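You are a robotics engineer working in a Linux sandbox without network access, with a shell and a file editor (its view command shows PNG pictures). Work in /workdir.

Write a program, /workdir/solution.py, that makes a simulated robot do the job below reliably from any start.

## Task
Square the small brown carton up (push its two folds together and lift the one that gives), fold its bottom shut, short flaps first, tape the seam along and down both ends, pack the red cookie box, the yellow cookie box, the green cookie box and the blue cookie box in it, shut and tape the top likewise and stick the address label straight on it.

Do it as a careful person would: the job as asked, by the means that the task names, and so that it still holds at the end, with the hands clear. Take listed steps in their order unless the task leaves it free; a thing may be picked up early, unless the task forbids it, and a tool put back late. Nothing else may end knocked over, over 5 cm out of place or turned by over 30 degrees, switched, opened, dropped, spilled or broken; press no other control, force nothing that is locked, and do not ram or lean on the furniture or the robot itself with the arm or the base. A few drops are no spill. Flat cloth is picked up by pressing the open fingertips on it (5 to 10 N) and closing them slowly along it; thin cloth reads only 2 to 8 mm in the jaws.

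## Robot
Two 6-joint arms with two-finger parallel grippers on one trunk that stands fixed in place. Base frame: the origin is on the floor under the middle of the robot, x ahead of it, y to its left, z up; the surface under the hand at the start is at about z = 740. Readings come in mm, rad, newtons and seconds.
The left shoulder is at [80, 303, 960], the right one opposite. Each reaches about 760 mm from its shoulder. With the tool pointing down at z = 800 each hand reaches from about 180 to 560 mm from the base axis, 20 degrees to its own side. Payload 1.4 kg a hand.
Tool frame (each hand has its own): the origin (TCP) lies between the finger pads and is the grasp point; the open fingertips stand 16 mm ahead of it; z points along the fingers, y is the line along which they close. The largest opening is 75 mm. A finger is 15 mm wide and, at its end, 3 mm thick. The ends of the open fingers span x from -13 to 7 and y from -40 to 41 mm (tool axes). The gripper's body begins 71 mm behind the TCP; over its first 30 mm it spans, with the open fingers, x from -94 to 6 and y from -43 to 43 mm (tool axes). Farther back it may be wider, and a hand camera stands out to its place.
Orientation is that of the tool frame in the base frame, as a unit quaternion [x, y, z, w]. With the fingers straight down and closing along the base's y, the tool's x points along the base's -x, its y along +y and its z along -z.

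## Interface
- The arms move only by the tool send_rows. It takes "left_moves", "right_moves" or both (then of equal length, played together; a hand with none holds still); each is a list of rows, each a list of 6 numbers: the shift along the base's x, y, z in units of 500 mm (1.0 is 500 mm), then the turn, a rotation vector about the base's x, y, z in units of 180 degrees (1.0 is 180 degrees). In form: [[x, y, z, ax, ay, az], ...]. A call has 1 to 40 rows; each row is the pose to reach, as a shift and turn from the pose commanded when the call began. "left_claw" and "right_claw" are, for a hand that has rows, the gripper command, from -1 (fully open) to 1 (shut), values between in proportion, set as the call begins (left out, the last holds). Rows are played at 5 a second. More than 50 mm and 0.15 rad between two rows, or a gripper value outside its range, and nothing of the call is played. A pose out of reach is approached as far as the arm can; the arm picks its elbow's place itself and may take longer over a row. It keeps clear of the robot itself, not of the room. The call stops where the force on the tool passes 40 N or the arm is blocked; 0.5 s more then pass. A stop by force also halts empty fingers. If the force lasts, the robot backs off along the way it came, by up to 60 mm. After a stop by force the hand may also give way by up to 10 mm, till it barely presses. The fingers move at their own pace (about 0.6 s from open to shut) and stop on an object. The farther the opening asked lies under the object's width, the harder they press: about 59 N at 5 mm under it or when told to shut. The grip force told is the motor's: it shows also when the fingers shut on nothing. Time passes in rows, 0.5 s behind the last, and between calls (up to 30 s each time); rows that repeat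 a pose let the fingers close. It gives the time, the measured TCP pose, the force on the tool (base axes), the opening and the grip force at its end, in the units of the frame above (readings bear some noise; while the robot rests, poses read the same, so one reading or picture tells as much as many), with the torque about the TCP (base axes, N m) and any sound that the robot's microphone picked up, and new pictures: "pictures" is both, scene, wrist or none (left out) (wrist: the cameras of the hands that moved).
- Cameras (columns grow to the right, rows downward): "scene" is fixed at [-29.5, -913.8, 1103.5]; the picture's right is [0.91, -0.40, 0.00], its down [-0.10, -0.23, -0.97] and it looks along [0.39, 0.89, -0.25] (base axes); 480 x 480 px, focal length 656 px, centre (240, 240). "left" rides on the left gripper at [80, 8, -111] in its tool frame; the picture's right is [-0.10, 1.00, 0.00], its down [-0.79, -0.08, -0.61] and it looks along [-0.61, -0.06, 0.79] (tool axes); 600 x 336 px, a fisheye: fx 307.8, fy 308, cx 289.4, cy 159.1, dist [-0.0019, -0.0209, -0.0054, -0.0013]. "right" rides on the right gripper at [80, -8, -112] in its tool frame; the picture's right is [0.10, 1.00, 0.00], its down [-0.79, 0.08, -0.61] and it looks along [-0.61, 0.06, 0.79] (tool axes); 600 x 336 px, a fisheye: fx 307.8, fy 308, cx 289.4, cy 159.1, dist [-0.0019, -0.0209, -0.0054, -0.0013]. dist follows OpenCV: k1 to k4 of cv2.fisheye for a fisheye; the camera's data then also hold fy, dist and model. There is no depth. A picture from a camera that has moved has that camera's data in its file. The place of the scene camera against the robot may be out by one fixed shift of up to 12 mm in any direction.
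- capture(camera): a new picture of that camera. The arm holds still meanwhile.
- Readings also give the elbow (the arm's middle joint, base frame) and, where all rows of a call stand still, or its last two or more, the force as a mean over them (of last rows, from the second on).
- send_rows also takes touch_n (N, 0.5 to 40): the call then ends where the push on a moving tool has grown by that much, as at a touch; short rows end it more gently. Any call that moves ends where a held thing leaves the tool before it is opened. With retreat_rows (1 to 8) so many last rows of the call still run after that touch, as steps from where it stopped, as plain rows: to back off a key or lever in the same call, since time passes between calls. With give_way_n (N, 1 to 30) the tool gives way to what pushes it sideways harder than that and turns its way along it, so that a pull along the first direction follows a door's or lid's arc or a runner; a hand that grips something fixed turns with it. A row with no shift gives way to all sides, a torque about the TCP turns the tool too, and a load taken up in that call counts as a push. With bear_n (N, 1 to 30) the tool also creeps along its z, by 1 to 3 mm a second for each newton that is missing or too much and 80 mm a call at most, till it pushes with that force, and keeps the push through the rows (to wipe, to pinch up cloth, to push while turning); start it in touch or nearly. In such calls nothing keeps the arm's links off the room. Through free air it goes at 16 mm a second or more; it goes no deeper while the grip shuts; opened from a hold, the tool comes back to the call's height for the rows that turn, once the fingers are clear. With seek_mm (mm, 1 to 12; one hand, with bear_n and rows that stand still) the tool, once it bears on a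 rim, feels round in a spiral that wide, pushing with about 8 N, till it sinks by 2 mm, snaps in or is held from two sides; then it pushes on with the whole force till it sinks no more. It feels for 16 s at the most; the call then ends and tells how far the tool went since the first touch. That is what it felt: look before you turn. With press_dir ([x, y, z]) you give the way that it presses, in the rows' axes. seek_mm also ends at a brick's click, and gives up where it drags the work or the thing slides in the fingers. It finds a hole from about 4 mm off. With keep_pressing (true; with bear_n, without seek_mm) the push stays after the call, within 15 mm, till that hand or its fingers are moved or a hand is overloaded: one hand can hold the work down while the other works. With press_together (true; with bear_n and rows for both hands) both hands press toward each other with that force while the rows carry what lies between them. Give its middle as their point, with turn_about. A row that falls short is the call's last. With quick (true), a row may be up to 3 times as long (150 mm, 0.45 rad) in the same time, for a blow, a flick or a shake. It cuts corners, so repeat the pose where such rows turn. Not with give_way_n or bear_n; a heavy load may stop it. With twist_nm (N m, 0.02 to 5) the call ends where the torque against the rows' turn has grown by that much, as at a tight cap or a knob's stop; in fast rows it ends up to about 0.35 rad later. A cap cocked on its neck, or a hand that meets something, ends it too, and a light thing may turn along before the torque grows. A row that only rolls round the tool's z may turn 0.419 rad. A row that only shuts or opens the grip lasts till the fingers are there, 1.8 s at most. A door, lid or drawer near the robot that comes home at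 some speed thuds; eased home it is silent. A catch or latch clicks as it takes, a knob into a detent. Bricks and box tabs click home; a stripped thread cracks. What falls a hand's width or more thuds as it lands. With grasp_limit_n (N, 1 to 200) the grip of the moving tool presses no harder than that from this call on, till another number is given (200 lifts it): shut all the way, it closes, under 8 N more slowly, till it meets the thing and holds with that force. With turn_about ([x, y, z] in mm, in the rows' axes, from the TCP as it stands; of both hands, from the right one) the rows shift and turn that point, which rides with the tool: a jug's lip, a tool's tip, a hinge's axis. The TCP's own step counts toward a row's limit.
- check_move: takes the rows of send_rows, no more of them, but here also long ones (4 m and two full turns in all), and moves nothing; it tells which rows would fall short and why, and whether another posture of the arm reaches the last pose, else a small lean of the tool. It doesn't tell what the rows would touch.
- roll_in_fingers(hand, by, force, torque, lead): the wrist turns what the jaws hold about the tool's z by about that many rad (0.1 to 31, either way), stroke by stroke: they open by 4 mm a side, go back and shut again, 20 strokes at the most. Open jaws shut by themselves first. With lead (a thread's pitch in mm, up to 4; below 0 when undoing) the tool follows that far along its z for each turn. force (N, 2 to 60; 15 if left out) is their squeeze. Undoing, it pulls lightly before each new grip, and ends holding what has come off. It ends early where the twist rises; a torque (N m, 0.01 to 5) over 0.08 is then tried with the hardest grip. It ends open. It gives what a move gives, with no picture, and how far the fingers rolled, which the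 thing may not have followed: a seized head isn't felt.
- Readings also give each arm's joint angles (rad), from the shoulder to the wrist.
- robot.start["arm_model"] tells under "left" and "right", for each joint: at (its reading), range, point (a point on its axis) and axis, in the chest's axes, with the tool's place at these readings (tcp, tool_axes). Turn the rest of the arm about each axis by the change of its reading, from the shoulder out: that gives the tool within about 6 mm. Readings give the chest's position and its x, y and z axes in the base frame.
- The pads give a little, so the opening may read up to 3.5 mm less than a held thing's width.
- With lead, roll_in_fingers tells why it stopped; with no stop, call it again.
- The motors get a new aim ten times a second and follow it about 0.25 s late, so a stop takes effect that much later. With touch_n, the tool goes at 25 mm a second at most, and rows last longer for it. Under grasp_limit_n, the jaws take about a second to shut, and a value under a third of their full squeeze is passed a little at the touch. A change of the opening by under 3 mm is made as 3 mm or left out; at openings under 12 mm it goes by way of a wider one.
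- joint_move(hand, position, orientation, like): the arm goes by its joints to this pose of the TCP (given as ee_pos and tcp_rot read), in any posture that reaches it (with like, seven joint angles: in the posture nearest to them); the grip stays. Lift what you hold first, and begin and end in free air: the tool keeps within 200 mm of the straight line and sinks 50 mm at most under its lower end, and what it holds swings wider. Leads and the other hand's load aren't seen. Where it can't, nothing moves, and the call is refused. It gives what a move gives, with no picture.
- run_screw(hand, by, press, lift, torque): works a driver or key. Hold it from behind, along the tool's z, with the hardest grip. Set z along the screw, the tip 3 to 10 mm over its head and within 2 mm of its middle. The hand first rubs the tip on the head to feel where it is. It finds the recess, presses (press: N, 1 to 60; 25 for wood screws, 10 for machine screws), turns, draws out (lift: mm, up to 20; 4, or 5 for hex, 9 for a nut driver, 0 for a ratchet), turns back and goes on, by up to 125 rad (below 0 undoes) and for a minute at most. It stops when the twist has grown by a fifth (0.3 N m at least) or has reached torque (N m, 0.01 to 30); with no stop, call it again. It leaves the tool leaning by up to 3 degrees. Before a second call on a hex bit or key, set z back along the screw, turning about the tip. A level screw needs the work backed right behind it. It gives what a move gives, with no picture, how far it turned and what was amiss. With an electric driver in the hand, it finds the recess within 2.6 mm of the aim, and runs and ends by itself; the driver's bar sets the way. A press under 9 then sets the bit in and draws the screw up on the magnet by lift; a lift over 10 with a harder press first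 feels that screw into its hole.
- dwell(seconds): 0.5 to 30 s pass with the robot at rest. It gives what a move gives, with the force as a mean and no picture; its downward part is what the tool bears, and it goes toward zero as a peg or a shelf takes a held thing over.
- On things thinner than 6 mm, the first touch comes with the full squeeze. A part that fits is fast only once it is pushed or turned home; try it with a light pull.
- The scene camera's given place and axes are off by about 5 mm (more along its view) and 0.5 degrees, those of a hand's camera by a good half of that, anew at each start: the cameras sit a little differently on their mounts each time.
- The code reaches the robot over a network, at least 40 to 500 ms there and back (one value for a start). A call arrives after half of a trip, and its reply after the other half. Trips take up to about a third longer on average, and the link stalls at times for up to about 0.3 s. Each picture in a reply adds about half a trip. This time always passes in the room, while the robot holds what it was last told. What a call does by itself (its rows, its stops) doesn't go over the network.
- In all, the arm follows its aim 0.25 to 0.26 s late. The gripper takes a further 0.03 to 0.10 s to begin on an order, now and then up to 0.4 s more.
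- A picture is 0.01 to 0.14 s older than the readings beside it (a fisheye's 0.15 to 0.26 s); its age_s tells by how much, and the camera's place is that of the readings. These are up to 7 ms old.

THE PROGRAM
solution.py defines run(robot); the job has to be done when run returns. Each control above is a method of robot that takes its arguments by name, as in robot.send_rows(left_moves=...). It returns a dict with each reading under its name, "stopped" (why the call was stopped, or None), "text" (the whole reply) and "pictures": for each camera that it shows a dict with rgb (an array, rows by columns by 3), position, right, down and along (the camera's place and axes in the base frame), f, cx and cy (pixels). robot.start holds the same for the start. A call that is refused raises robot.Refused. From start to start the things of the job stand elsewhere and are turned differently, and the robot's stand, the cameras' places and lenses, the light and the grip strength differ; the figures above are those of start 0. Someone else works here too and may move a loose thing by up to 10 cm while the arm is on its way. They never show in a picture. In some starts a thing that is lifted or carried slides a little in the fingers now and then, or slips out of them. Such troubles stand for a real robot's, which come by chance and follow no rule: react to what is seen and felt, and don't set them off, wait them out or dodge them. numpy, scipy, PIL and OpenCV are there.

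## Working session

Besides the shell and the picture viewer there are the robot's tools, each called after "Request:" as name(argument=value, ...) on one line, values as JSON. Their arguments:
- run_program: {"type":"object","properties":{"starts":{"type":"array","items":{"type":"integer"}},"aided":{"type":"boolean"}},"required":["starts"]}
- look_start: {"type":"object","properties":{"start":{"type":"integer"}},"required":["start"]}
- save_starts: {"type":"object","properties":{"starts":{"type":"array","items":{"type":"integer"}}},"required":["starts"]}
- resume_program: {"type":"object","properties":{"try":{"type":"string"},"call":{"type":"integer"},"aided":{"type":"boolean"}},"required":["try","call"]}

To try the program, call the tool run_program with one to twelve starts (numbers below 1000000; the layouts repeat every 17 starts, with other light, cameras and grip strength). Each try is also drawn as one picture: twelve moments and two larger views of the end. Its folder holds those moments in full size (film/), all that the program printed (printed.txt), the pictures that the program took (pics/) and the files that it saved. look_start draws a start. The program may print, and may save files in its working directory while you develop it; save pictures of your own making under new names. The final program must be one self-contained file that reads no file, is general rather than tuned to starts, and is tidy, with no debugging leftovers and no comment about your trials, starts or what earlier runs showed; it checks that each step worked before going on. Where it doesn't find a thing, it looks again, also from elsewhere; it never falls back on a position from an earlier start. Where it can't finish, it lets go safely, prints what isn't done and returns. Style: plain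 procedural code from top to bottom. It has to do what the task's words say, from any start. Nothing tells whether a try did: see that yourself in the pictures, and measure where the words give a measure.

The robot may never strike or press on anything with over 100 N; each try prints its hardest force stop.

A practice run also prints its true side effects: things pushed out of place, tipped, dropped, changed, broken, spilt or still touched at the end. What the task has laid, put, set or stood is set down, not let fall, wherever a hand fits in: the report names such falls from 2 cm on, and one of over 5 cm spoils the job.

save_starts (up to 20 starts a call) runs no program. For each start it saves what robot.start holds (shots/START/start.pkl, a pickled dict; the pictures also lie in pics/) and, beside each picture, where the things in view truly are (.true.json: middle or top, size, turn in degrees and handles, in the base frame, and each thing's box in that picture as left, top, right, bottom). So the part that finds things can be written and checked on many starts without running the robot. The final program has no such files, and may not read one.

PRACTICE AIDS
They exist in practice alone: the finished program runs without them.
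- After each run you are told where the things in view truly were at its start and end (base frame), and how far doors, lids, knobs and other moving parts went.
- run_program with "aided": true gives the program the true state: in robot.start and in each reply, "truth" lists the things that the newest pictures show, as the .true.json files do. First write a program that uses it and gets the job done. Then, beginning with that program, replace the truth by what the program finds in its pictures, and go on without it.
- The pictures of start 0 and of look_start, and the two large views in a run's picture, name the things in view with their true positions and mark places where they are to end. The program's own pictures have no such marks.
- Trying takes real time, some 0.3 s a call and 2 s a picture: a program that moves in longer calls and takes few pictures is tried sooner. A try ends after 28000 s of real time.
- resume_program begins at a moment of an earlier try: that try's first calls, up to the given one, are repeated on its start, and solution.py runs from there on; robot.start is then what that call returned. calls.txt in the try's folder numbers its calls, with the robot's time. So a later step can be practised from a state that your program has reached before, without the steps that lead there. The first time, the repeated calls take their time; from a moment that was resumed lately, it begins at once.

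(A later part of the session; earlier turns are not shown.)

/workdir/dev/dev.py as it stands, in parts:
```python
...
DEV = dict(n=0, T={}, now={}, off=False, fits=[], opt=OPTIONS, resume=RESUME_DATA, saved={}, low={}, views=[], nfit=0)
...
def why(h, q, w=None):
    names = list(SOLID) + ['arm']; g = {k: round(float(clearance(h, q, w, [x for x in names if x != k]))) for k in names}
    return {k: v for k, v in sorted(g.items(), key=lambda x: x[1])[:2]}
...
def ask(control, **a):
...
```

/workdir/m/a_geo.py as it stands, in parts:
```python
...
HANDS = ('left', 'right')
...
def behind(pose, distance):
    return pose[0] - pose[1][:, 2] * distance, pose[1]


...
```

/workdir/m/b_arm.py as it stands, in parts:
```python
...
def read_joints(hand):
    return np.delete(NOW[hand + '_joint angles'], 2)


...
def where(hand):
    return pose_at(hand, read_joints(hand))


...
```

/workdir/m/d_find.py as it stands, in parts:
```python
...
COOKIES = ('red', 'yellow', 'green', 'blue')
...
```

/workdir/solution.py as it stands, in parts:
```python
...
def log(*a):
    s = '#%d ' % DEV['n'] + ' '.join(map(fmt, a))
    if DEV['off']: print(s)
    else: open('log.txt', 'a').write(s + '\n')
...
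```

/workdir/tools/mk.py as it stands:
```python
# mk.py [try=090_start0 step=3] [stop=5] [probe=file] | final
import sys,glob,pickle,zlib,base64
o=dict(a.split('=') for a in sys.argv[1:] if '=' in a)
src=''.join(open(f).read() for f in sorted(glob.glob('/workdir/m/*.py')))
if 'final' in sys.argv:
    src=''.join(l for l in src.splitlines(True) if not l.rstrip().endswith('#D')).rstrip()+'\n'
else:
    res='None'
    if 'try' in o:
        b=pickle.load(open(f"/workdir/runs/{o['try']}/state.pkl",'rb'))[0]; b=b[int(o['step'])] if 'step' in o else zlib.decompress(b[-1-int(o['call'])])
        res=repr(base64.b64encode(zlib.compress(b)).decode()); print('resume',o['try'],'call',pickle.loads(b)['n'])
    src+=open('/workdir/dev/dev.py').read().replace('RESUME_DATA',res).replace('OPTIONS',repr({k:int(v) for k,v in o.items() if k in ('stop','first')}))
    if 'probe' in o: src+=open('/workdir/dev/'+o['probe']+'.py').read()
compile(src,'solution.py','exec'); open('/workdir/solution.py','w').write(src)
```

View /workdir/view/a.png

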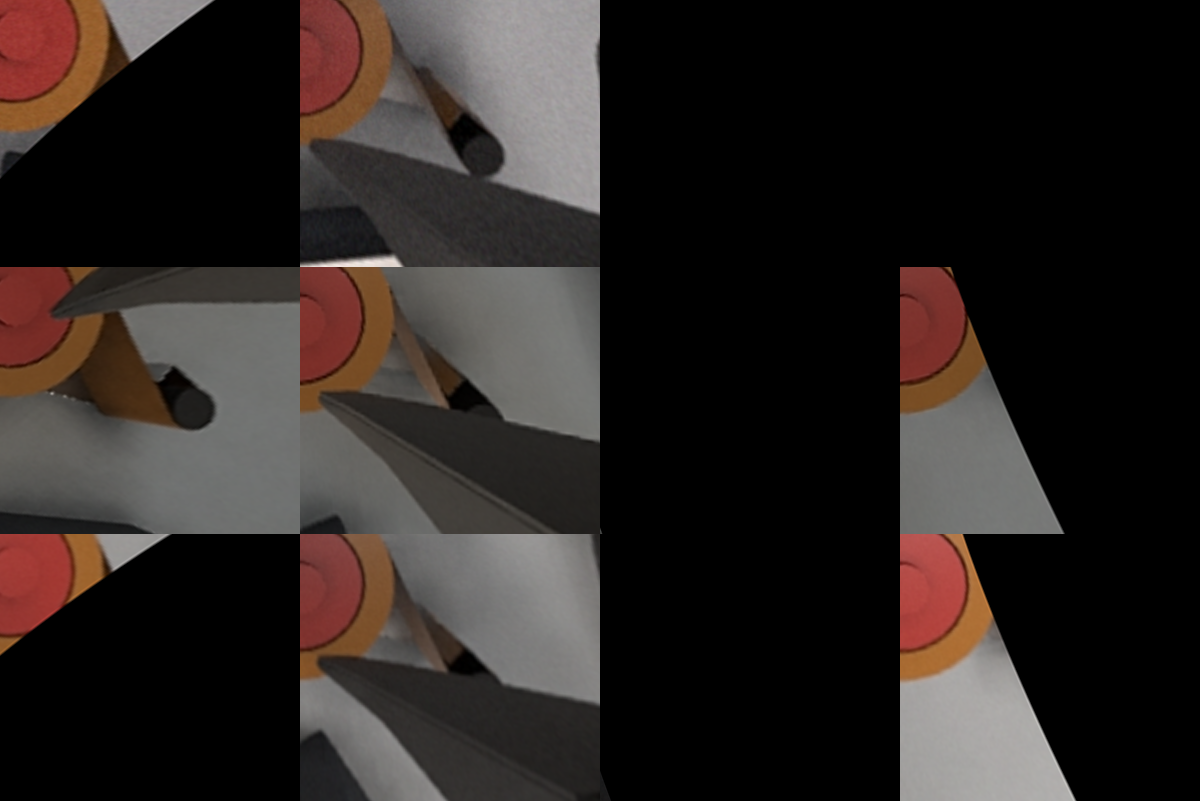

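```bash
cd /workdir; for s in 9 13 14; do grep -E "^#4[0-9][0-9] " runs/120_start$s/log.txt | grep -E "heard|-114.5|\(114.5, -54" | cut -c1-95 | sed -E 's/!  heard: //' | tr '\n' ';' | cut -c1-700; echo; done
```

```text
#408 rip;#408 (-114.5, -52, 78, 4.5, 0) rol [-111 -3 -48] e80 ln-2 y1 g [-2 1 1] F [0 -6 -3] c [416 -12];#409 rip, rip;#409 (-114.5, -12, 63, 4.5, 0) rol [-112 2 -14] e64 ln-1 y1 g [-2 1 1] F [0 -5 -4] c [416 -12] ;#411 rip;#414 rip, rip;#415 rip, rip;#416 rip, rip;#422 rip;#423 rip;#424 rip;#424 (114.5, -54, 28, -4, 0) rol [113 -1 -51] e29 ln-1 y3 g [-1 -4 2] F [-3 0 -3] c [416 -10] -;#425 snap, rip;#425 (114.5, -54, 40, -4, 0) rol [113 0 -60] e40 ln-0 y4 g [-1 -4 4] F [1 6 -4] c [416 -10] -88;#429 snap;

#412 rip;#412 (-114.5, -52, 78, 4.5, 0) rol [-109 -3 -50] e80 ln-1 y2 g [-6 4 -1] F [0 -5 -3] c [420 -16;#413 rip;#413 (-114.5, -12, 63, 4.5, 0) rol [-111 1 -13] e64 ln-1 y2 g [-5 4 -1] F [-1 -5 -4] c [420 -16;#415 rip, rip;#418 rip;#419 rip, rip;#420 rip, rip;#426 rip;#427 rip;#428 rip;#428 (114.5, -54, 28, -4, 0) rol [109 7 -52] e28 ln-0 y1 g [-4 -4 -1] F [-2 1 -3] c [420 -16] -;#429 snap, rip;#429 (114.5, -54, 40, -4, 0) rol [109 5 -63] e39 ln-0 y1 g [-4 -4 0] F [1 7 -4] c [420 -16] -89;#433 snap;

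#407 rip;#407 (-114.5, -52, 78, 4.5, 0) rol [-110 -1 -49] e79 ln-1 y2 g [-5 2 2] F [0 -6 -4] c [416 -14];#408 rip, rip;#408 (-114.5, -12, 63, 4.5, 0) rol [-111 2 -16] e64 ln-1 y2 g [-4 3 2] F [-1 -5 -4] c [416 -14];#410 rip, rip;#413 rip, rip;#414 rip, rip;#415 rip, rip;#421 rip;#423 rip;#423 (114.5, -54, 28, -4, 0) rol [110 7 -51] e28 ln-0 y2 g [-5 -2 -1] F [-1 0 -1] c [416 -14] -;#424 snap, rip;#424 (114.5, -54, 40, -4, 0) rol [111 6 -63] e39 ln0 y3 g [-4 -3 1] F [2 6 -5] c [416 -14] -88;#428 snap;
```

```bash
cd /workdir && tools/l 120_start8 232 400 | grep -c heard; W=150 N=60 tools/l 120_start10 372 424 | grep -v '^#[0-9]* r ' | sed -E 's/ t90//; s/ w(75|2|15) / /g' | cut -c1-135
```

```text
0
#372 (34, 25, 134) l d[-3 -1 0] F[0 1 4] r d[0 -7 -3] F[-2 -4 2] mid [414 -16 791] y-87 th87 Rt22
#373 (45, 42, 170) l d[-3 -2 0] F[0 2 3] r d[-1 -6 -4] F[-1 -5 2] mid [414 -16 791] y-87 th87 Rt38
#374 (62, 60, 181) l d[-3 0 -1] F[-1 1 6] r d[-3 -5 -3] F[0 -2 4] mid [414 -16 791] y-87 th87 Rt56
#375 (80, 83, 191) l d[-2 0 -1] F[0 0 6] r d[-4 -2 -4] F[-2 -1 3] mid [414 -16 791] y-87 th87 Rt79
#376 (90, 92, 177) l d[-2 1 -1] F[-1 0 7] r d[-4 -3 -2] F[1 0 4] mid [414 -16 791] y-87 th87 Rt87
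#379 over l d[-3 2 -1] F[-1 -3 5] r d[-5 -5 -4] F[-1 2 1] w14 mid [414 -16 791] y-87 th87 Rt132
#381 left it l d[-3 0 -1] F[0 0 3] r d[1 -1 0] F[-2 0 -1] mid [414 -16 791] y-87 th87 Rt74
#384 holds l d[-3 0 -1] F[-1 0 1] r d[0 -1 0] F[0 0 0] mid [414 -16 791] y-87 th87 Rt74
#389 (0, 13, 190) l d[0 -10 5] F[-2 3 -2] r d[0 0 0] F[1 -3 4] mid [414 -16 791] y-87 th87 Lt7 Rt74
#390 (33, 27, 137) l d[0 4 2] F[-1 4 2] r d[0 -1 0] F[0 0 4] mid [414 -16 791] y-87 th87 Lt20 Rt74
#391 (47, 42, 162) l d[0 4 2] F[-1 4 2] r d[0 -1 0] F[-1 0 2] mid [414 -16 791] y-87 th87 Lt36 Rt74
#392 (62, 60, 180) l d[0 1 2] F[0 0 4] r d[0 -1 0] F[0 0 3] mid [414 -16 791] y-87 th87 Lt54 Rt74
#393 (80, 71, 189) l d[0 -1 8] F[-1 0 8] r d[0 -1 0] F[1 1 4] mid [414 -16 791] y-87 th87 Lt65 Rt74
#394 (90, 75, 224) l d[1 -2 13] F[-2 1 13] r d[1 -2 0] F[0 2 3] mid [414 -16 791] y-87 th87 Lt69 Rt74
#395 (90, 76, 282) l d[1 -1 13] F[-3 0 11] r d[1 -2 0] F[0 2 4] mid [414 -16 791] y-87 th87 Lt70 Rt74
#396 (90, 78, 340) l d[0 -2 11] F[-4 2 13] w74 r d[1 -2 0] F[1 0 4] mid [414 -16 791] y-87 th87 Lt72 Rt74
#397 (90, 79, 387) l d[0 -1 10] F[-1 1 12] w74 r d[1 -2 0] F[-1 2 3] mid [414 -16 791] y-87 th87 Lt73 Rt74
#400 over l d[2 0 3] F[0 -3 2] r d[2 -5 -1] F[0 1 5] th88 Lt127 Rt74
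#402 left it l d[-1 0 1] F[0 0 -1] r d[0 -1 0] F[0 -2 3] mid [414 -16 791] y-87 th88 Lt85 Rt74
#404 pressed l d[-4 2 1] F[0 0 3] r d[0 -1 0] F[0 -1 3] mid [414 -16 791] y-87 th88 Lt89 Rt90
#405 25 l d[-4 2 1] F[1 0 3] r d[-1 -1 -1] F[1 0 3] mid [414 -16 791] y-87 th88 Ft25 Lt89 Rt90
#406 58 l d[-4 2 1] F[0 0 2] r d[-1 -1 -3] F[0 -1 3] mid [414 -16 791] y-87 th88 Ft56 Lt89 Rt90
#410 (0, 22, 290) l d[6 6 3] F[-7 2 0] r d[-10 4 -5] F[5 -2 2] mid [406 -13 791] y-86 th88 Bt8 Ft58 Lt89 Rt86
#411 (42, 25, 201) l d[-10 3 -7] F[-5 1 2] r d[-4 2 -4] F[2 1 0] mid [412 -14 791] y-87 th88 Bt10 Ft51 Lt89 Rt87
#412 (45, 31, 270) l d[-13 2 -7] F[-9 3 5] r d[-2 0 -4] F[4 -1 0] mid [418 -15 791] y-89 th88 Bt13 Ft50 Lt89 Rt87
#413 (51, 44, 325) l d[-18 4 -16] F[-7 1 4] r d[0 -1 -4] F[3 0 1] mid [420 -16 791] y-89 th88 Bt20 Ft49 Lt89 Rt87
#414 (64, 70, 354) l d[-25 7 -23] F[-5 -1 3] r d[4 -4 -4] F[4 0 1] mid [426 -18 791] y-91 th88 Bt10 Ft49 Lt89 Rt86
#415 (90, 162, 331) l d[-35 15 -26] F[-5 1 9] r d[5 -7 -5] F[2 2 2] mid [426 -20 791] y-91 th88 Bt8 Ft56 Lt89 Rt86
#417 right off l d[-27 17 -32] F[-1 0 2] r d[0 1 0] F[0 1 -1] w14 mid [420 -37 791] y-103 th88 Bt7 Ft32 Lt88 Rt84
#418 12 l d[-33 22 -19] F[-5 2 8] w70 r d[0 1 0] F[-1 0 0] w14 mid [428 -36 791] y-107 th88 Bt7 Ft32 Lt88 Rt83
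#419 5 l d[-27 18 -12] F[-5 2 13] w62 r d[0 1 0] F[0 1 -2] w14 mid [427 -36 791] y-107 th88 Bt7 Ft32 Lt93 Rt83
#420 0 l d[-22 14 -8] F[-5 3 18] w56 r d[0 1 0] F[1 0 -1] w14 mid [427 -36 791] y-107 th88 Bt7 Ft32 Lt98 Rt83
#422 carton [414.7 -32.9 -95.2 -2.8] 0.43 miss [-12.3 3.6 11.9]
#422 == 11 taking the tape gun again t 862 cpu 48
#424 gun [314.4 -374.2 71.2] 0.96 miss [-2.6 -1.2 0.2]
```

```bash
cd /workdir && cat > tools/folds.py <<'E'
import sys,re
for t in sys.argv[2:]:
    o='';r=None;k=0
    for l in open(f'/workdir/runs/{t}/log.txt'):
        m=re.match(r'#\d+ r ([\d.]+)',l)
        if m: r=float(m[1]); continue
        m=re.match(r'#(\d+) \((\d+), (-?\d+), (\d+)\) l',l)
        if m and r:
            if not o or int(m[1])>last+3:
                if o and (k-1)%3 in eval(sys.argv[1]): print(o)
                name=['Rb','Lb','Fb','Rt','Lt','Bt'][k%6]; k+=1; o=t[4:]+' '+name+':'
            last=int(m[1]); tr=re.search(name+r'(-?\d+)',l)
            o+=' %s/%s/%s r%.0f T%s |'%(m[2],m[3],tr and tr[1],r,m[4]); r=None
    if o and (k-1)%3 in eval(sys.argv[1]): print(o)
E
python3 tools/folds.py "[2]" 120_start{8,9,10,13,14} 119_start{5,7} | cut -c1-200; python3 tools/folds.py "[1]" 120_start{8,9,10,13,14} | grep Lt | cut -c1-220
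```

```text
start8 Fb: 0/17/14 r48 T290 | 37/17/15 r46 T222 | 37/35/34 r47 T303 | 55/54/56 r44 T311 | 74/79/84 r41 T316 | 90/85/90 r38 T296 | 90/85/90 r38 T317 |
start8 Bt: 0/18/9 r50 T290 | 38/23/16 r50 T220 | 43/26/17 r36 T279 | 46/35/26 r37 T348 | 55/53/47 r39 T392 | 73/77/76 r37 T398 | 90/86/87 r32 T383 |
start9 Fb: 0/20/13 r50 T290 | 40/20/14 r45 T211 | 40/36/30 r47 T290 | 56/55/52 r47 T308 | 75/81/81 r45 T311 | 90/89/90 r41 T288 |
start9 Bt: 0/24/12 r53 T290 | 44/26/14 r40 T193 | 46/40/27 r43 T264 | 60/60/51 r44 T289 | 80/81/77 r43 T288 | 90/93/90 r42 T286 |
start10 Fb: 0/21/12 r49 T290 | 41/19/11 r39 T205 | 39/32/21 r40 T293 | 52/48/40 r42 T322 | 68/71/68 r40 T339 | 90/90/90 r36 T327 |
start10 Bt: 0/22/8 r51 T290 | 42/25/10 r40 T201 | 45/31/13 r40 T270 | 51/44/20 r31 T325 | 64/70/10 r14 T354 | 90/162/8 r21 T331 |
start13 Fb: 0/20/12 r49 T290 | 40/20/13 r45 T211 | 40/35/27 r47 T290 | 55/53/48 r46 T310 | 73/76/76 r44 T320 | 90/90/90 r39 T308 |
start13 Bt: 0/23/8 r52 T290 | 43/23/9 r40 T199 | 43/33/15 r40 T278 | 53/47/32 r43 T319 | 67/69/60 r44 T344 | 89/93/90 r41 T337 |
start14 Fb: 0/20/14 r48 T290 | 40/17/11 r36 T212 | 37/30/20 r38 T304 | 50/41/33 r37 T333 | 61/62/59 r37 T368 | 82/88/90 r34 T364 |
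start14 Bt: 0/23/12 r52 T290 | 43/29/15 r37 T197 | 49/38/26 r38 T253 | 58/55/47 r38 T297 | 75/79/75 r38 T308 | 90/93/90 r36 T294 |
start5 Fb: 0/20/12 r48 T290 | 40/19/13 r41 T209 | 39/33/25 r42 T293 | 53/49/46 r42 T315 | 69/73/75 r40 T329 | 90/87/90 r36 T313 |
start5 Bt: 0/20/7 r49 T290 | 40/23/9 r38 T212 | 43/30/14 r38 T279 | 50/42/28 r39 T330 | 62/64/57 r40 T364 | 84/91/90 r37 T356 |
start7 Fb: 0/19/13 r47 T290 | 39/17/12 r41 T213 | 37/34/28 r43 T301 | 54/51/47 r44 T314 | 71/75/74 r41 T326 | 90/91/90 r38 T311 |
start7 Bt: 0/17/8 r50 T290 | 37/19/11 r39 T224 | 39/28/18 r41 T297 | 48/45/35 r42 T339 | 65/68/62 r42 T349 | 88/95/90 r39 T336 |
start8 Lt: 0/14/9 r50 T190 | 34/26/21 r51 T133 | 46/38/33 r52 T163 | 58/44/40 r52 T195 | 64/53/49 r51 T250 | 73/57/54 r51 T295 | 77/64/60 r50 T359 | 84/75/72 r49 T412 | 90/75/73 r46 T449 | 90/75/74 r47 T500 | 90/77/75 r4
start9 Lt: 0/14/8 r50 T190 | 34/26/20 r50 T133 | 46/43/37 r52 T163 | 63/56/50 r51 T176 | 76/65/59 r51 T205 | 85/69/63 r51 T251 | 89/74/68 r49 T316 | 90/77/71 r49 T378 | 90/80/74 r49 T431 |
start10 Lt: 0/13/7 r52 T190 | 33/27/20 r53 T137 | 47/42/36 r54 T162 | 62/60/54 r54 T180 | 80/71/65 r54 T189 | 90/75/69 r52 T224 | 90/76/70 r52 T282 | 90/78/72 r52 T340 | 90/79/73 r51 T387 |
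start13 Lt: 0/13/8 r50 T190 | 33/26/20 r50 T137 | 46/41/36 r51 T166 | 61/60/55 r51 T184 | 80/75/70 r51 T189 | 90/84/79 r48 T211 | 90/85/81 r48 T235 |
start14 Lt: 0/14/8 r52 T190 | 34/28/22 r52 T134 | 48/42/36 r53 T157 | 62/50/44 r53 T180 | 70/55/48 r53 T227 | 75/59/51 r53 T288 | 79/62/55 r52 T352 | 82/70/63 r52 T420 | 90/73/66 r50 T468 | 90/76/68 r49 T500 | 90/77/70 r
```

```bash
cd /workdir && cat > dev/p.py <<'E'
def probe():
    ims=[ask('capture',camera=c)['pictures'][c]['rgb'] for c in ('left','right','scene')]
    for h in HANDS: log(h,behind(where(h),-16)[0],np.degrees(read_joints(h)),why(h,read_joints(h)))
    log({k:(v['centre'],v.get('now')) for k,v in DEV['now'].items() if 'top' in k or k in COOKIES})
    cv2.imwrite('v.png',np.hstack([np.vstack(ims[:2]),cv2.resize(ims[2],(672,672))])[...,::-1])
E
python3 tools/mk.py try=120_start10 call=396 first=10 stop=10 probe=p
```

```text
resume 120_start10 call 396
```

Request:
resume_program(try="120_start10", call=396, aided=true)

```text
start 10: the program ran to its end; ended at 819 s after 3 calls; force stops 0; side effects: post carton left top is still touched; post carton front top is still touched; picture: runs/121_start10/film.png
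truly, at the start (base frame, mm): small brown carton middle [260.0, 84.0, 741.0], turned -86.0 degrees; red cookie box middle [291.0, 331.0, 759.0], turned -126.0 degrees; small brown carton inside top [216.0, 81.0, 818.0], turned -86.0 degrees; yellow cookie box middle [413.0, 270.0, 759.0], turned 12.0 degrees; green cookie box middle [478.0, 423.0, 759.0], turned 8.0 degrees; blue cookie box middle [320.0, 503.0, 759.0], turned -155.0 degrees; address label middle [465.0, -407.0, 815.0], turned -97.0 degrees; small brown carton back wall middle [271.0, -65.0, 750.0], turned to 178.0 degrees (shut 90.0, open 0.0); small brown carton left wall middle [259.0, 110.0, 748.0], turned to 2.0 degrees (shut 90.0, open 0.0); small brown carton back top flap middle [359.0, -59.0, 750.0], turned to 0.0 degrees (shut 90.0, open 0.0); small brown carton back bottom flap middle [183.0, -71.0, 750.0], turned to 0.0 degrees (shut 90.0, open 0.0); small brown carton front top flap middle [348.0, 91.0, 741.0], turned to 0.0 degrees (shut 90.0, open 0.0); small brown carton left top flap middle [343.0, 116.0, 748.0], turned to 0.0 degrees (shut 90.0, open 0.0); small brown carton front bottom flap middle [173.0, 78.0, 741.0], turned to 0.0 degrees (shut 90.0, open 0.0); small brown carton left bottom flap middle [174.0, 103.0, 748.0], turned to 0.0 degrees (shut 90.0, open 0.0); red tape gun middle [339.0, -252.0, 769.0], turned 4.0 degrees
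truly, at the end (base frame, mm): small brown carton middle [490.0, -9.0, 791.0], turned -87.0 degrees; red cookie box middle [384.0, 28.0, 765.0], turned 88.0 degrees; small brown carton inside top [413.0, -12.0, 747.0], turned -87.0 degrees; green cookie box middle [385.0, -72.0, 765.0], turned 96.0 degrees; blue cookie box middle [458.0, -67.0, 765.0], turned -87.0 degrees; address label middle [465.0, -407.0, 815.0], turned -97.0 degrees; small brown carton back top flap middle [337.0, -22.0, 879.0], turned to -0.7 degrees (shut 90.0, open 0.0); small brown carton left top flap middle [412.0, 50.0, 850.0], turned to 72.2 degrees (shut 90.0, open 0.0); small brown carton right top flap middle [415.0, -81.0, 848.0], turned to 74.4 degrees (shut 90.0, open 0.0); small brown carton front top flap middle [489.0, -9.0, 879.0], turned to 0.7 degrees (shut 90.0, open 0.0); small brown carton back wall middle [337.0, -22.0, 791.0], turned to 92.6 degrees (shut 90.0, open 0.0); small brown carton left wall middle [409.0, 86.0, 791.0], turned to 87.4 degrees (shut 90.0, open 0.0); small brown carton right wall middle [418.0, -117.0, 791.0], turned to 87.4 degrees (shut 90.0, open 0.0); small brown carton back bottom flap middle [375.0, -21.0, 741.0], turned to 90.0 degrees (shut 90.0, open 0.0); small brown carton front bottom flap middle [452.0, -11.0, 741.0], turned to 90.0 degrees (shut 90.0, open 0.0); small brown carton right bottom flap middle [415.0, -79.0, 745.0], turned to 89.7 degrees (shut 90.0, open 0.0)
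truly, parts that move: small brown carton back wall turns from 90 (shut) to 0 (open) degrees: 178 at the start, 45 to 178 on the way, 92.6 at the end; small brown carton left wall turns from 90 (shut) to 0 (open) degrees: 2 at the start, 2 to 135 on the way, 87.4 at the end; small brown carton back top flap turns from 90 (shut) to 0 (open) degrees: 0 at the start, -0.7 to 4.6 on the way, -0.7 at the end; small brown carton back bottom flap turns from 90 (shut) to 0 (open) degrees: 0 at the start, -7.4 to 90.3 on the way, 90 at the end; small brown carton front top flap turns from 90 (shut) to 0 (open) degrees: 0 at the start, -3.1 to 4.5 on the way, 0.7 at the end; small brown carton left top flap turns from 90 (shut) to 0 (open) degrees: 0 at the start, 0 to 72.2 on the way, 72.2 at the end; small brown carton front bottom flap turns from 90 (shut) to 0 (open) degrees: 0 at the start, -1.7 to 90.3 on the way, 90 at the end; small brown carton left bottom flap turns from 90 (shut) to 0 (open) degrees: 0 at the start, -0.4 to 152.3 on the way, 89.7 at the end
OK to 10 # 396
```

```bash
cd /workdir; cut -c1-250 runs/121_start10/log.txt | head -2; cp runs/121_start10/v.png view/a.png
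```

```text
#399 left [384.9 -1.2 869.1] [35.2 20.5 106.6 22.2 78.6 41.1] {'carton': -2, 'arm': 73}
#399 right [492.7 -91.4 894.7] [6.9 41.2 83.4 44.2 19.9 -76.6] {'carton': -1, 'gun': 65}
```

View /workdir/view/a.png

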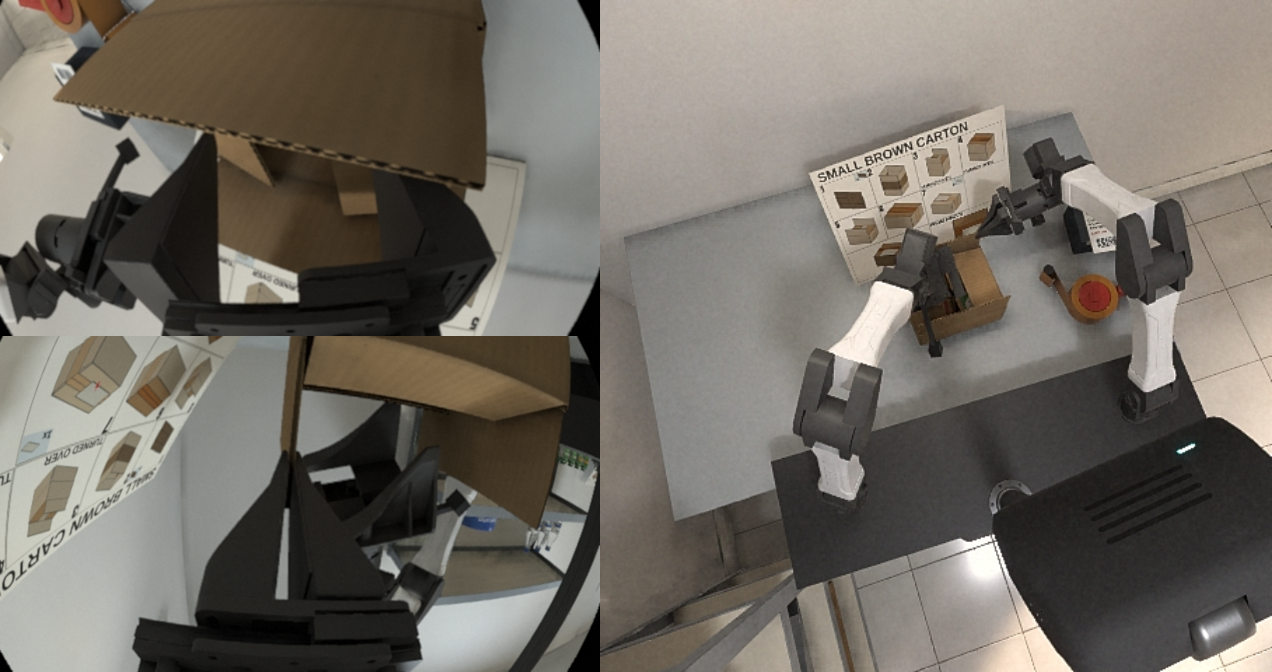

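```bash
cd /workdir && grep -E " rol " runs/120_start12/log.txt | awk '{for(i=1;i<NF;i++) if($i=="g") printf "%s%s,%s,%s ",$1,$(i+1),$(i+2),$(i+3)}'; echo; tools/l 120_start12 104 136 | grep -E '^#[0-9]+ (\(|flat)' | sed -E 's/ t0//; s/ mid \[[^]]*\]//' | cut -c1-110 | head -17; tools/l 120_start15 96 104 | cut -c1-130; tools/l 120_start13 284 296 | cut -c1-120;  tools/l 120_start16 76 106 | cut -c1-130 | grep -v slack
```

```text
#249[0,0,0] #252[-2,-3,4] #253[-2,-3,4] #254[-1,-2,4] #255[-3,-3,5] #256[-3,-5,5] #257[-4,-4,5] #260[-3,-5,5] #261[-3,-5,4] #262[-2,-5,4] #263[-2,-8,4] #264[-2,-8,3] #268[-5,-9,6] #269[-5,-9,7] #270[-5,-8,6] #271[-3,-9,6] #272[-2,-9,5] #273[-3,-8,7] #274[0,-7,3] #277[-4,-5,7] 
#104 flat [431.2 85.1 -88.7] 0.95 miss [-21.4 74. 20.3]
#108 (7, 9) l d[-5 -4 1] F[0 10 2] w0 r d[0 3 -1] F[-1 -9 -1] w29 th2
#109 (7, 15) l d[-6 -6 1] F[1 16 4] w0 r d[0 5 1] F[1 -16 0] w29 th2
#110 (7, 19) l d[-6 -6 2] F[-2 21 5] w0 r d[1 6 4] F[1 -20 0] w29 th2
#111 (14, 15) l d[-4 -5 1] F[-2 13 0] w0 r d[8 6 3] F[1 -14 1] w29 th2
#112 (22, 9) l d[-4 -4 0] F[-2 6 0] w0 r d[3 0 -1] F[1 -8 0] w28 th2
#114 (35, 7) l d[-4 -2 0] F[0 9 4] w0 r d[5 -7 -5] F[1 -9 1] w28 th2
#115 (48, 5) l d[-3 -2 0] F[-1 6 2] w0 r d[6 -23 -10] F[0 -11 2] w28 th2
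#120 flat [419.1 74. -86.4] 0.98 miss [-33.4 62.9 22.6]
#124 (7, 9) l d[-3 -4 1] F[-1 10 3] w0 r d[2 3 0] F[1 -10 -1] w28 th2
#125 (7, 15) l d[-7 -7 1] F[-2 14 3] w0 r d[5 6 4] F[0 -14 0] w29 th2
#126 (7, 22) l d[-10 -9 1] F[-2 21 4] w0 r d[9 10 8] F[1 -20 1] w29 th2
#127 (14, 15) l d[-9 -7 0] F[-3 14 2] w0 r d[13 6 5] F[3 -12 1] w28 th2
#128 (22, 9) l d[-6 -4 0] F[-1 6 0] w0 r d[5 1 0] F[2 -8 1] w28 th2
#130 (35, 7) l d[-4 -1 0] F[-1 9 4] w0 r d[4 -4 -3] F[3 -9 3] w28 th2
#131 (48, 5) l d[-3 4 -1] F[-1 8 4] w0 r d[5 -14 -5] F[1 -9 2] w28 th2
#136 flat [408.9 64.9 -83.7] 0.99 miss [-0.9 -1.6 0.3]
#97 (7, 9) l d[-2 -8 7] F[1 10 6] w0 r d[1 4 2] F[-1 -8 -2] w29 th2
#98 (7, 15) l d[-4 -9 7] F[2 14 8] w0 r d[2 7 4] F[-2 -15 -1] w29 th2
#99 (7, 19) l d[-4 -10 7] F[2 20 9] w0 r d[4 7 5] F[-1 -19 0] w29 th2
#100 (14, 15) l d[-2 -8 8] F[-1 13 6] w0 r d[7 3 3] F[-1 -14 -1] w29 th2
#101 (22, 9) l d[-2 -6 8] F[0 7 3] w0 r d[8 -1 -1] F[-1 -8 0] w28 th2
#102 (35, 7) l d[-1 -5 8] F[0 7 2] w0 r d[3 -10 -8] F[-1 -9 0] w28 th2
#103 (48, 5) l d[0 -2 8] F[-1 6 4] w0 r d[4 -17 -11] F[-1 -9 2] w29 th2
#104 65 l d[2 6 8] F[0 6 3] w0 r d[5 -30 -13] F[-1 -11 2] w29 th2
#286 took yellow (0, -8, 0) 49.6 [494. 413. 759.] y100.0 t0
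#287 ! stopped in row 1 (left hand): the held thing left the tool; the commanded pose is now the measured one
#291 yellow [491.8 415.9 100.2] 0.80 miss [-2.2 2.9 0.2]
#293 yellow [492.8 414.4 100.7] 0.79 miss [-1.2 1.4 0.7]
#296 took yellow (0, -8, 0) 52.0 [491. 413. 805.] y101.0 t1
#76 took green (0, -8, 0) 52.0 [472. 294. 809.] y102.0 t0
#81 green [374.5 431.1 17.9] 0.47 miss [-1.5 2.1 -0.1]
#81 carry blue [680.4 -12.6 98.3] left (180, 46, 24) [387.4 330. 174. ]
#84 blue [683.5 -17.8 97.7] 0.97 miss [3.5 -3.8 0.7]
#90 weak blue [647.6 -64.2 65. ] 0.24
#90 blue [647.6 -64.2 65. ] 0.05 miss [-33.4 -44.2 -38. ]
#92 blue [681.4 -13.1 102.3] 0.84 miss [0.4 6.9 -0.7]
#92 carry blue [681.4 -13.1 102.3] left (180, 46, 24) [387.4 330. 174. ]
#94 lag left [-3.7 0.4 -8.5]
#95 blue [683.5 -21.4 103.6] 0.70 miss [2.5 -1.4 0.6]
#101 weak blue [614.7 63.3 130. ] 0.21
#101 blue [614.7 63.3 130. ] 0.00 miss [-67.3 86.3 23. ]
#103 blue [683.8 -20.2 106.6] 0.85 miss [1.8 2.8 -0.4]
#103 carry blue [683.8 -20.2 106.6] left (180, 46, 24) [387.4 330. 174. ]
#105 lag left [-3.4 2.8 -16.1]
#106 blue [684.9 -23.3 108.3] 0.43 miss [2.9 -0.3 1.3]
```

```bash
cd /workdir && cat > tools/crack.py <<'E'
import sys,re
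for t in sys.argv[1:]:
    o=t[4:]+':'
    for l in open(f'/workdir/runs/{t}/log.txt'):
        m=re.match(r'#\d+ \((\d+), (\d+)\) l d\[(.*?)\] F\[(.*?)\].* r d\[(.*?)\] F\[(.*?)\]',l)
        if m:
            a,fa,b,fb=[list(map(int,m[k].split())) for k in (3,4,5,6)]; th=re.search(r'th(\d+)',l)
            if m[1]=='7' and m[2]=='9' and len(o)>20: print(o); o=' '*8
            o+=' %s/%s g%d z%d F%d th%s|'%(m[1],m[2],a[1]-b[1],b[2],(fa[1]-fb[1])/2,th and th[1])
    print(o)
E
python3 tools/crack.py 119_start{1,3,4,5,6,7} 120_start{8,9,10,12,13,14,15}
```

```text
start1: 7/9 g-11 z-1 F9 th2| 7/15 g-15 z1 F15 th6| 7/19 g-17 z2 F19 th6| 14/15 g-13 z2 F11 th13| 22/9 g-7 z-3 F8 th19| 35/7 g-11 z0 F5 th35| 48/5 g-9 z-3 F3 th49|
start3: 7/9 g-9 z2 F9 th2| 7/15 g-12 z3 F14 th7| 7/19 g-15 z5 F19 th7| 14/15 g-16 z7 F12 th17| 22/9 g-10 z2 F5 th23| 35/7 g-12 z4 F6 th38| 48/5 g-7 z0 F4 th49|
start4: 7/9 g-8 z0 F10 th2| 7/15 g-14 z2 F15 th6| 7/19 g-16 z5 F18 th7| 14/15 g-12 z2 F12 th13| 22/9 g-6 z-2 F7 th20| 35/7 g-6 z-1 F6 th34| 48/5 g-4 z-1 F4 th47|
start5: 7/9 g-11 z1 F9 th2| 7/15 g-13 z4 F15 th2| 7/19 g-18 z5 F18 th8| 14/15 g-15 z8 F11 th16| 22/9 g-9 z1 F7 th22| 35/7 g-7 z1 F6 th35| 48/5 g-4 z1 F4 th48|
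start6: 7/9 g-5 z-2 F9 th2| 7/15 g-10 z2 F16 th2| 7/19 g-13 z3 F20 th2| 14/15 g-7 z2 F12 th2| 22/9 g2 z-5 F8 th2| 35/7 g14 z-10 F7 th2| 48/5 g31 z-19 F7 th2|
         7/9 g-7 z-2 F9 th2| 7/15 g-11 z3 F17 th6| 7/22 g-16 z8 F23 th8| 14/15 g-16 z9 F11 th18| 22/9 g-8 z1 F7 th21| 35/7 g-9 z4 F5 th37| 48/5 g-8 z3 F3 th50|
start7: 7/9 g-9 z1 F9 th2| 7/15 g-12 z3 F14 th2| 7/19 g-14 z4 F19 th6| 14/15 g-9 z2 F14 th13| 22/9 g-5 z-2 F7 th19| 35/7 g-8 z0 F4 th35| 48/5 g-9 z0 F3 th49|
start8: 7/9 g-8 z1 F10 th2| 7/15 g-11 z4 F14 th6| 7/19 g-12 z6 F19 th7| 14/15 g-10 z3 F13 th13| 22/9 g-4 z-1 F7 th20| 35/7 g-6 z-1 F4 th35| 48/5 g-7 z1 F4 th50|
start9: 7/9 g-9 z0 F9 th2| 7/15 g-13 z3 F14 th2| 7/19 g-17 z6 F18 th8| 14/15 g-16 z8 F11 th18| 22/9 g-12 z1 F6 th24| 35/7 g-12 z2 F5 th38| 48/5 g-6 z-2 F5 th48|
start10: 7/9 g-9 z2 F9 th2| 7/15 g-13 z3 F14 th2| 7/19 g-15 z4 F18 th2| 14/15 g-9 z1 F14 th2| 22/9 g-2 z-3 F8 th2| 35/7 g7 z-8 F7 th2| 48/5 g18 z-14 F6 th2|
         7/9 g-9 z2 F9 th2| 7/15 g-13 z3 F14 th2| 7/22 g-16 z6 F21 th2| 14/15 g-9 z1 F13 th2| 22/9 g-1 z-4 F8 th2| 35/7 g10 z-9 F8 th2| 48/5 g28 z-16 F8 th2|
         7/9 g-9 z1 F9 th5| 7/15 g-12 z4 F15 th6| 7/24 g-17 z6 F22 th6| 14/15 g-10 z2 F13 th12| 22/9 g-4 z-3 F7 th16| 35/7 g-2 z-2 F6 th31| 48/5 g3 z-2 F4 th43|
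start12: 7/9 g-7 z-1 F9 th2| 7/15 g-11 z1 F16 th2| 7/19 g-12 z4 F20 th2| 14/15 g-11 z3 F13 th2| 22/9 g-4 z-1 F7 th2| 35/7 g5 z-5 F9 th2| 48/5 g21 z-10 F8 th2|
         7/9 g-7 z0 F10 th2| 7/15 g-13 z4 F14 th2| 7/22 g-19 z8 F20 th2| 14/15 g-13 z5 F13 th2| 22/9 g-5 z0 F7 th2| 35/7 g3 z-3 F9 th2| 48/5 g18 z-5 F8 th2|
         7/9 g-6 z-2 F9 th2| 7/15 g-10 z3 F16 th2| 7/24 g-18 z7 F23 th9| 14/15 g-13 z7 F13 th16| 22/9 g-5 z-1 F7 th18| 35/7 g-6 z2 F5 th35| 48/5 g-7 z4 F4 th49|
start13: 7/9 g-10 z2 F8 th2| 7/15 g-14 z5 F14 th8| 7/19 g-15 z6 F19 th8| 14/15 g-15 z7 F10 th17| 22/9 g-12 z3 F5 th24| 35/7 g-13 z2 F5 th38| 48/5 g-10 z1 F3 th50|
start14: 7/9 g-8 z-1 F9 th2| 7/15 g-12 z1 F15 th2| 7/19 g-14 z2 F18 th2| 14/15 g-10 z2 F12 th12| 22/9 g-4 z-3 F8 th18| 35/7 g-9 z1 F5 th36| 48/5 g-6 z-1 F5 th48|
start15: 7/9 g-12 z2 F9 th2| 7/15 g-16 z4 F14 th2| 7/19 g-17 z5 F19 th2| 14/15 g-11 z3 F13 th2| 22/9 g-5 z-1 F7 th2| 35/7 g5 z-8 F8 th2| 48/5 g15 z-11 F7 th2|
```

```bash
cd /workdir && wc -l m/*.py && ls | head -50 && free -m && nproc
```

```text
  202 m/a_geo.py
  255 m/b_arm.py
  209 m/c_eye.py
  188 m/d_find.py
   58 m/e_pose.py
  111 m/f_cookie.py
  154 m/g_open.py
  174 m/h_flaps.py
  273 m/i_tape.py
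   87 m/j_pack.py
   93 m/k_label.py
   34 m/z_run.py
 1838 total
dev
m
pics
runs
shots
solution.py
src
start0
tools
view
               total        used        free      shared  buff/cache   available
Mem:            3984         294        3747          13         131        3689
Swap:              0           0           0
2
```

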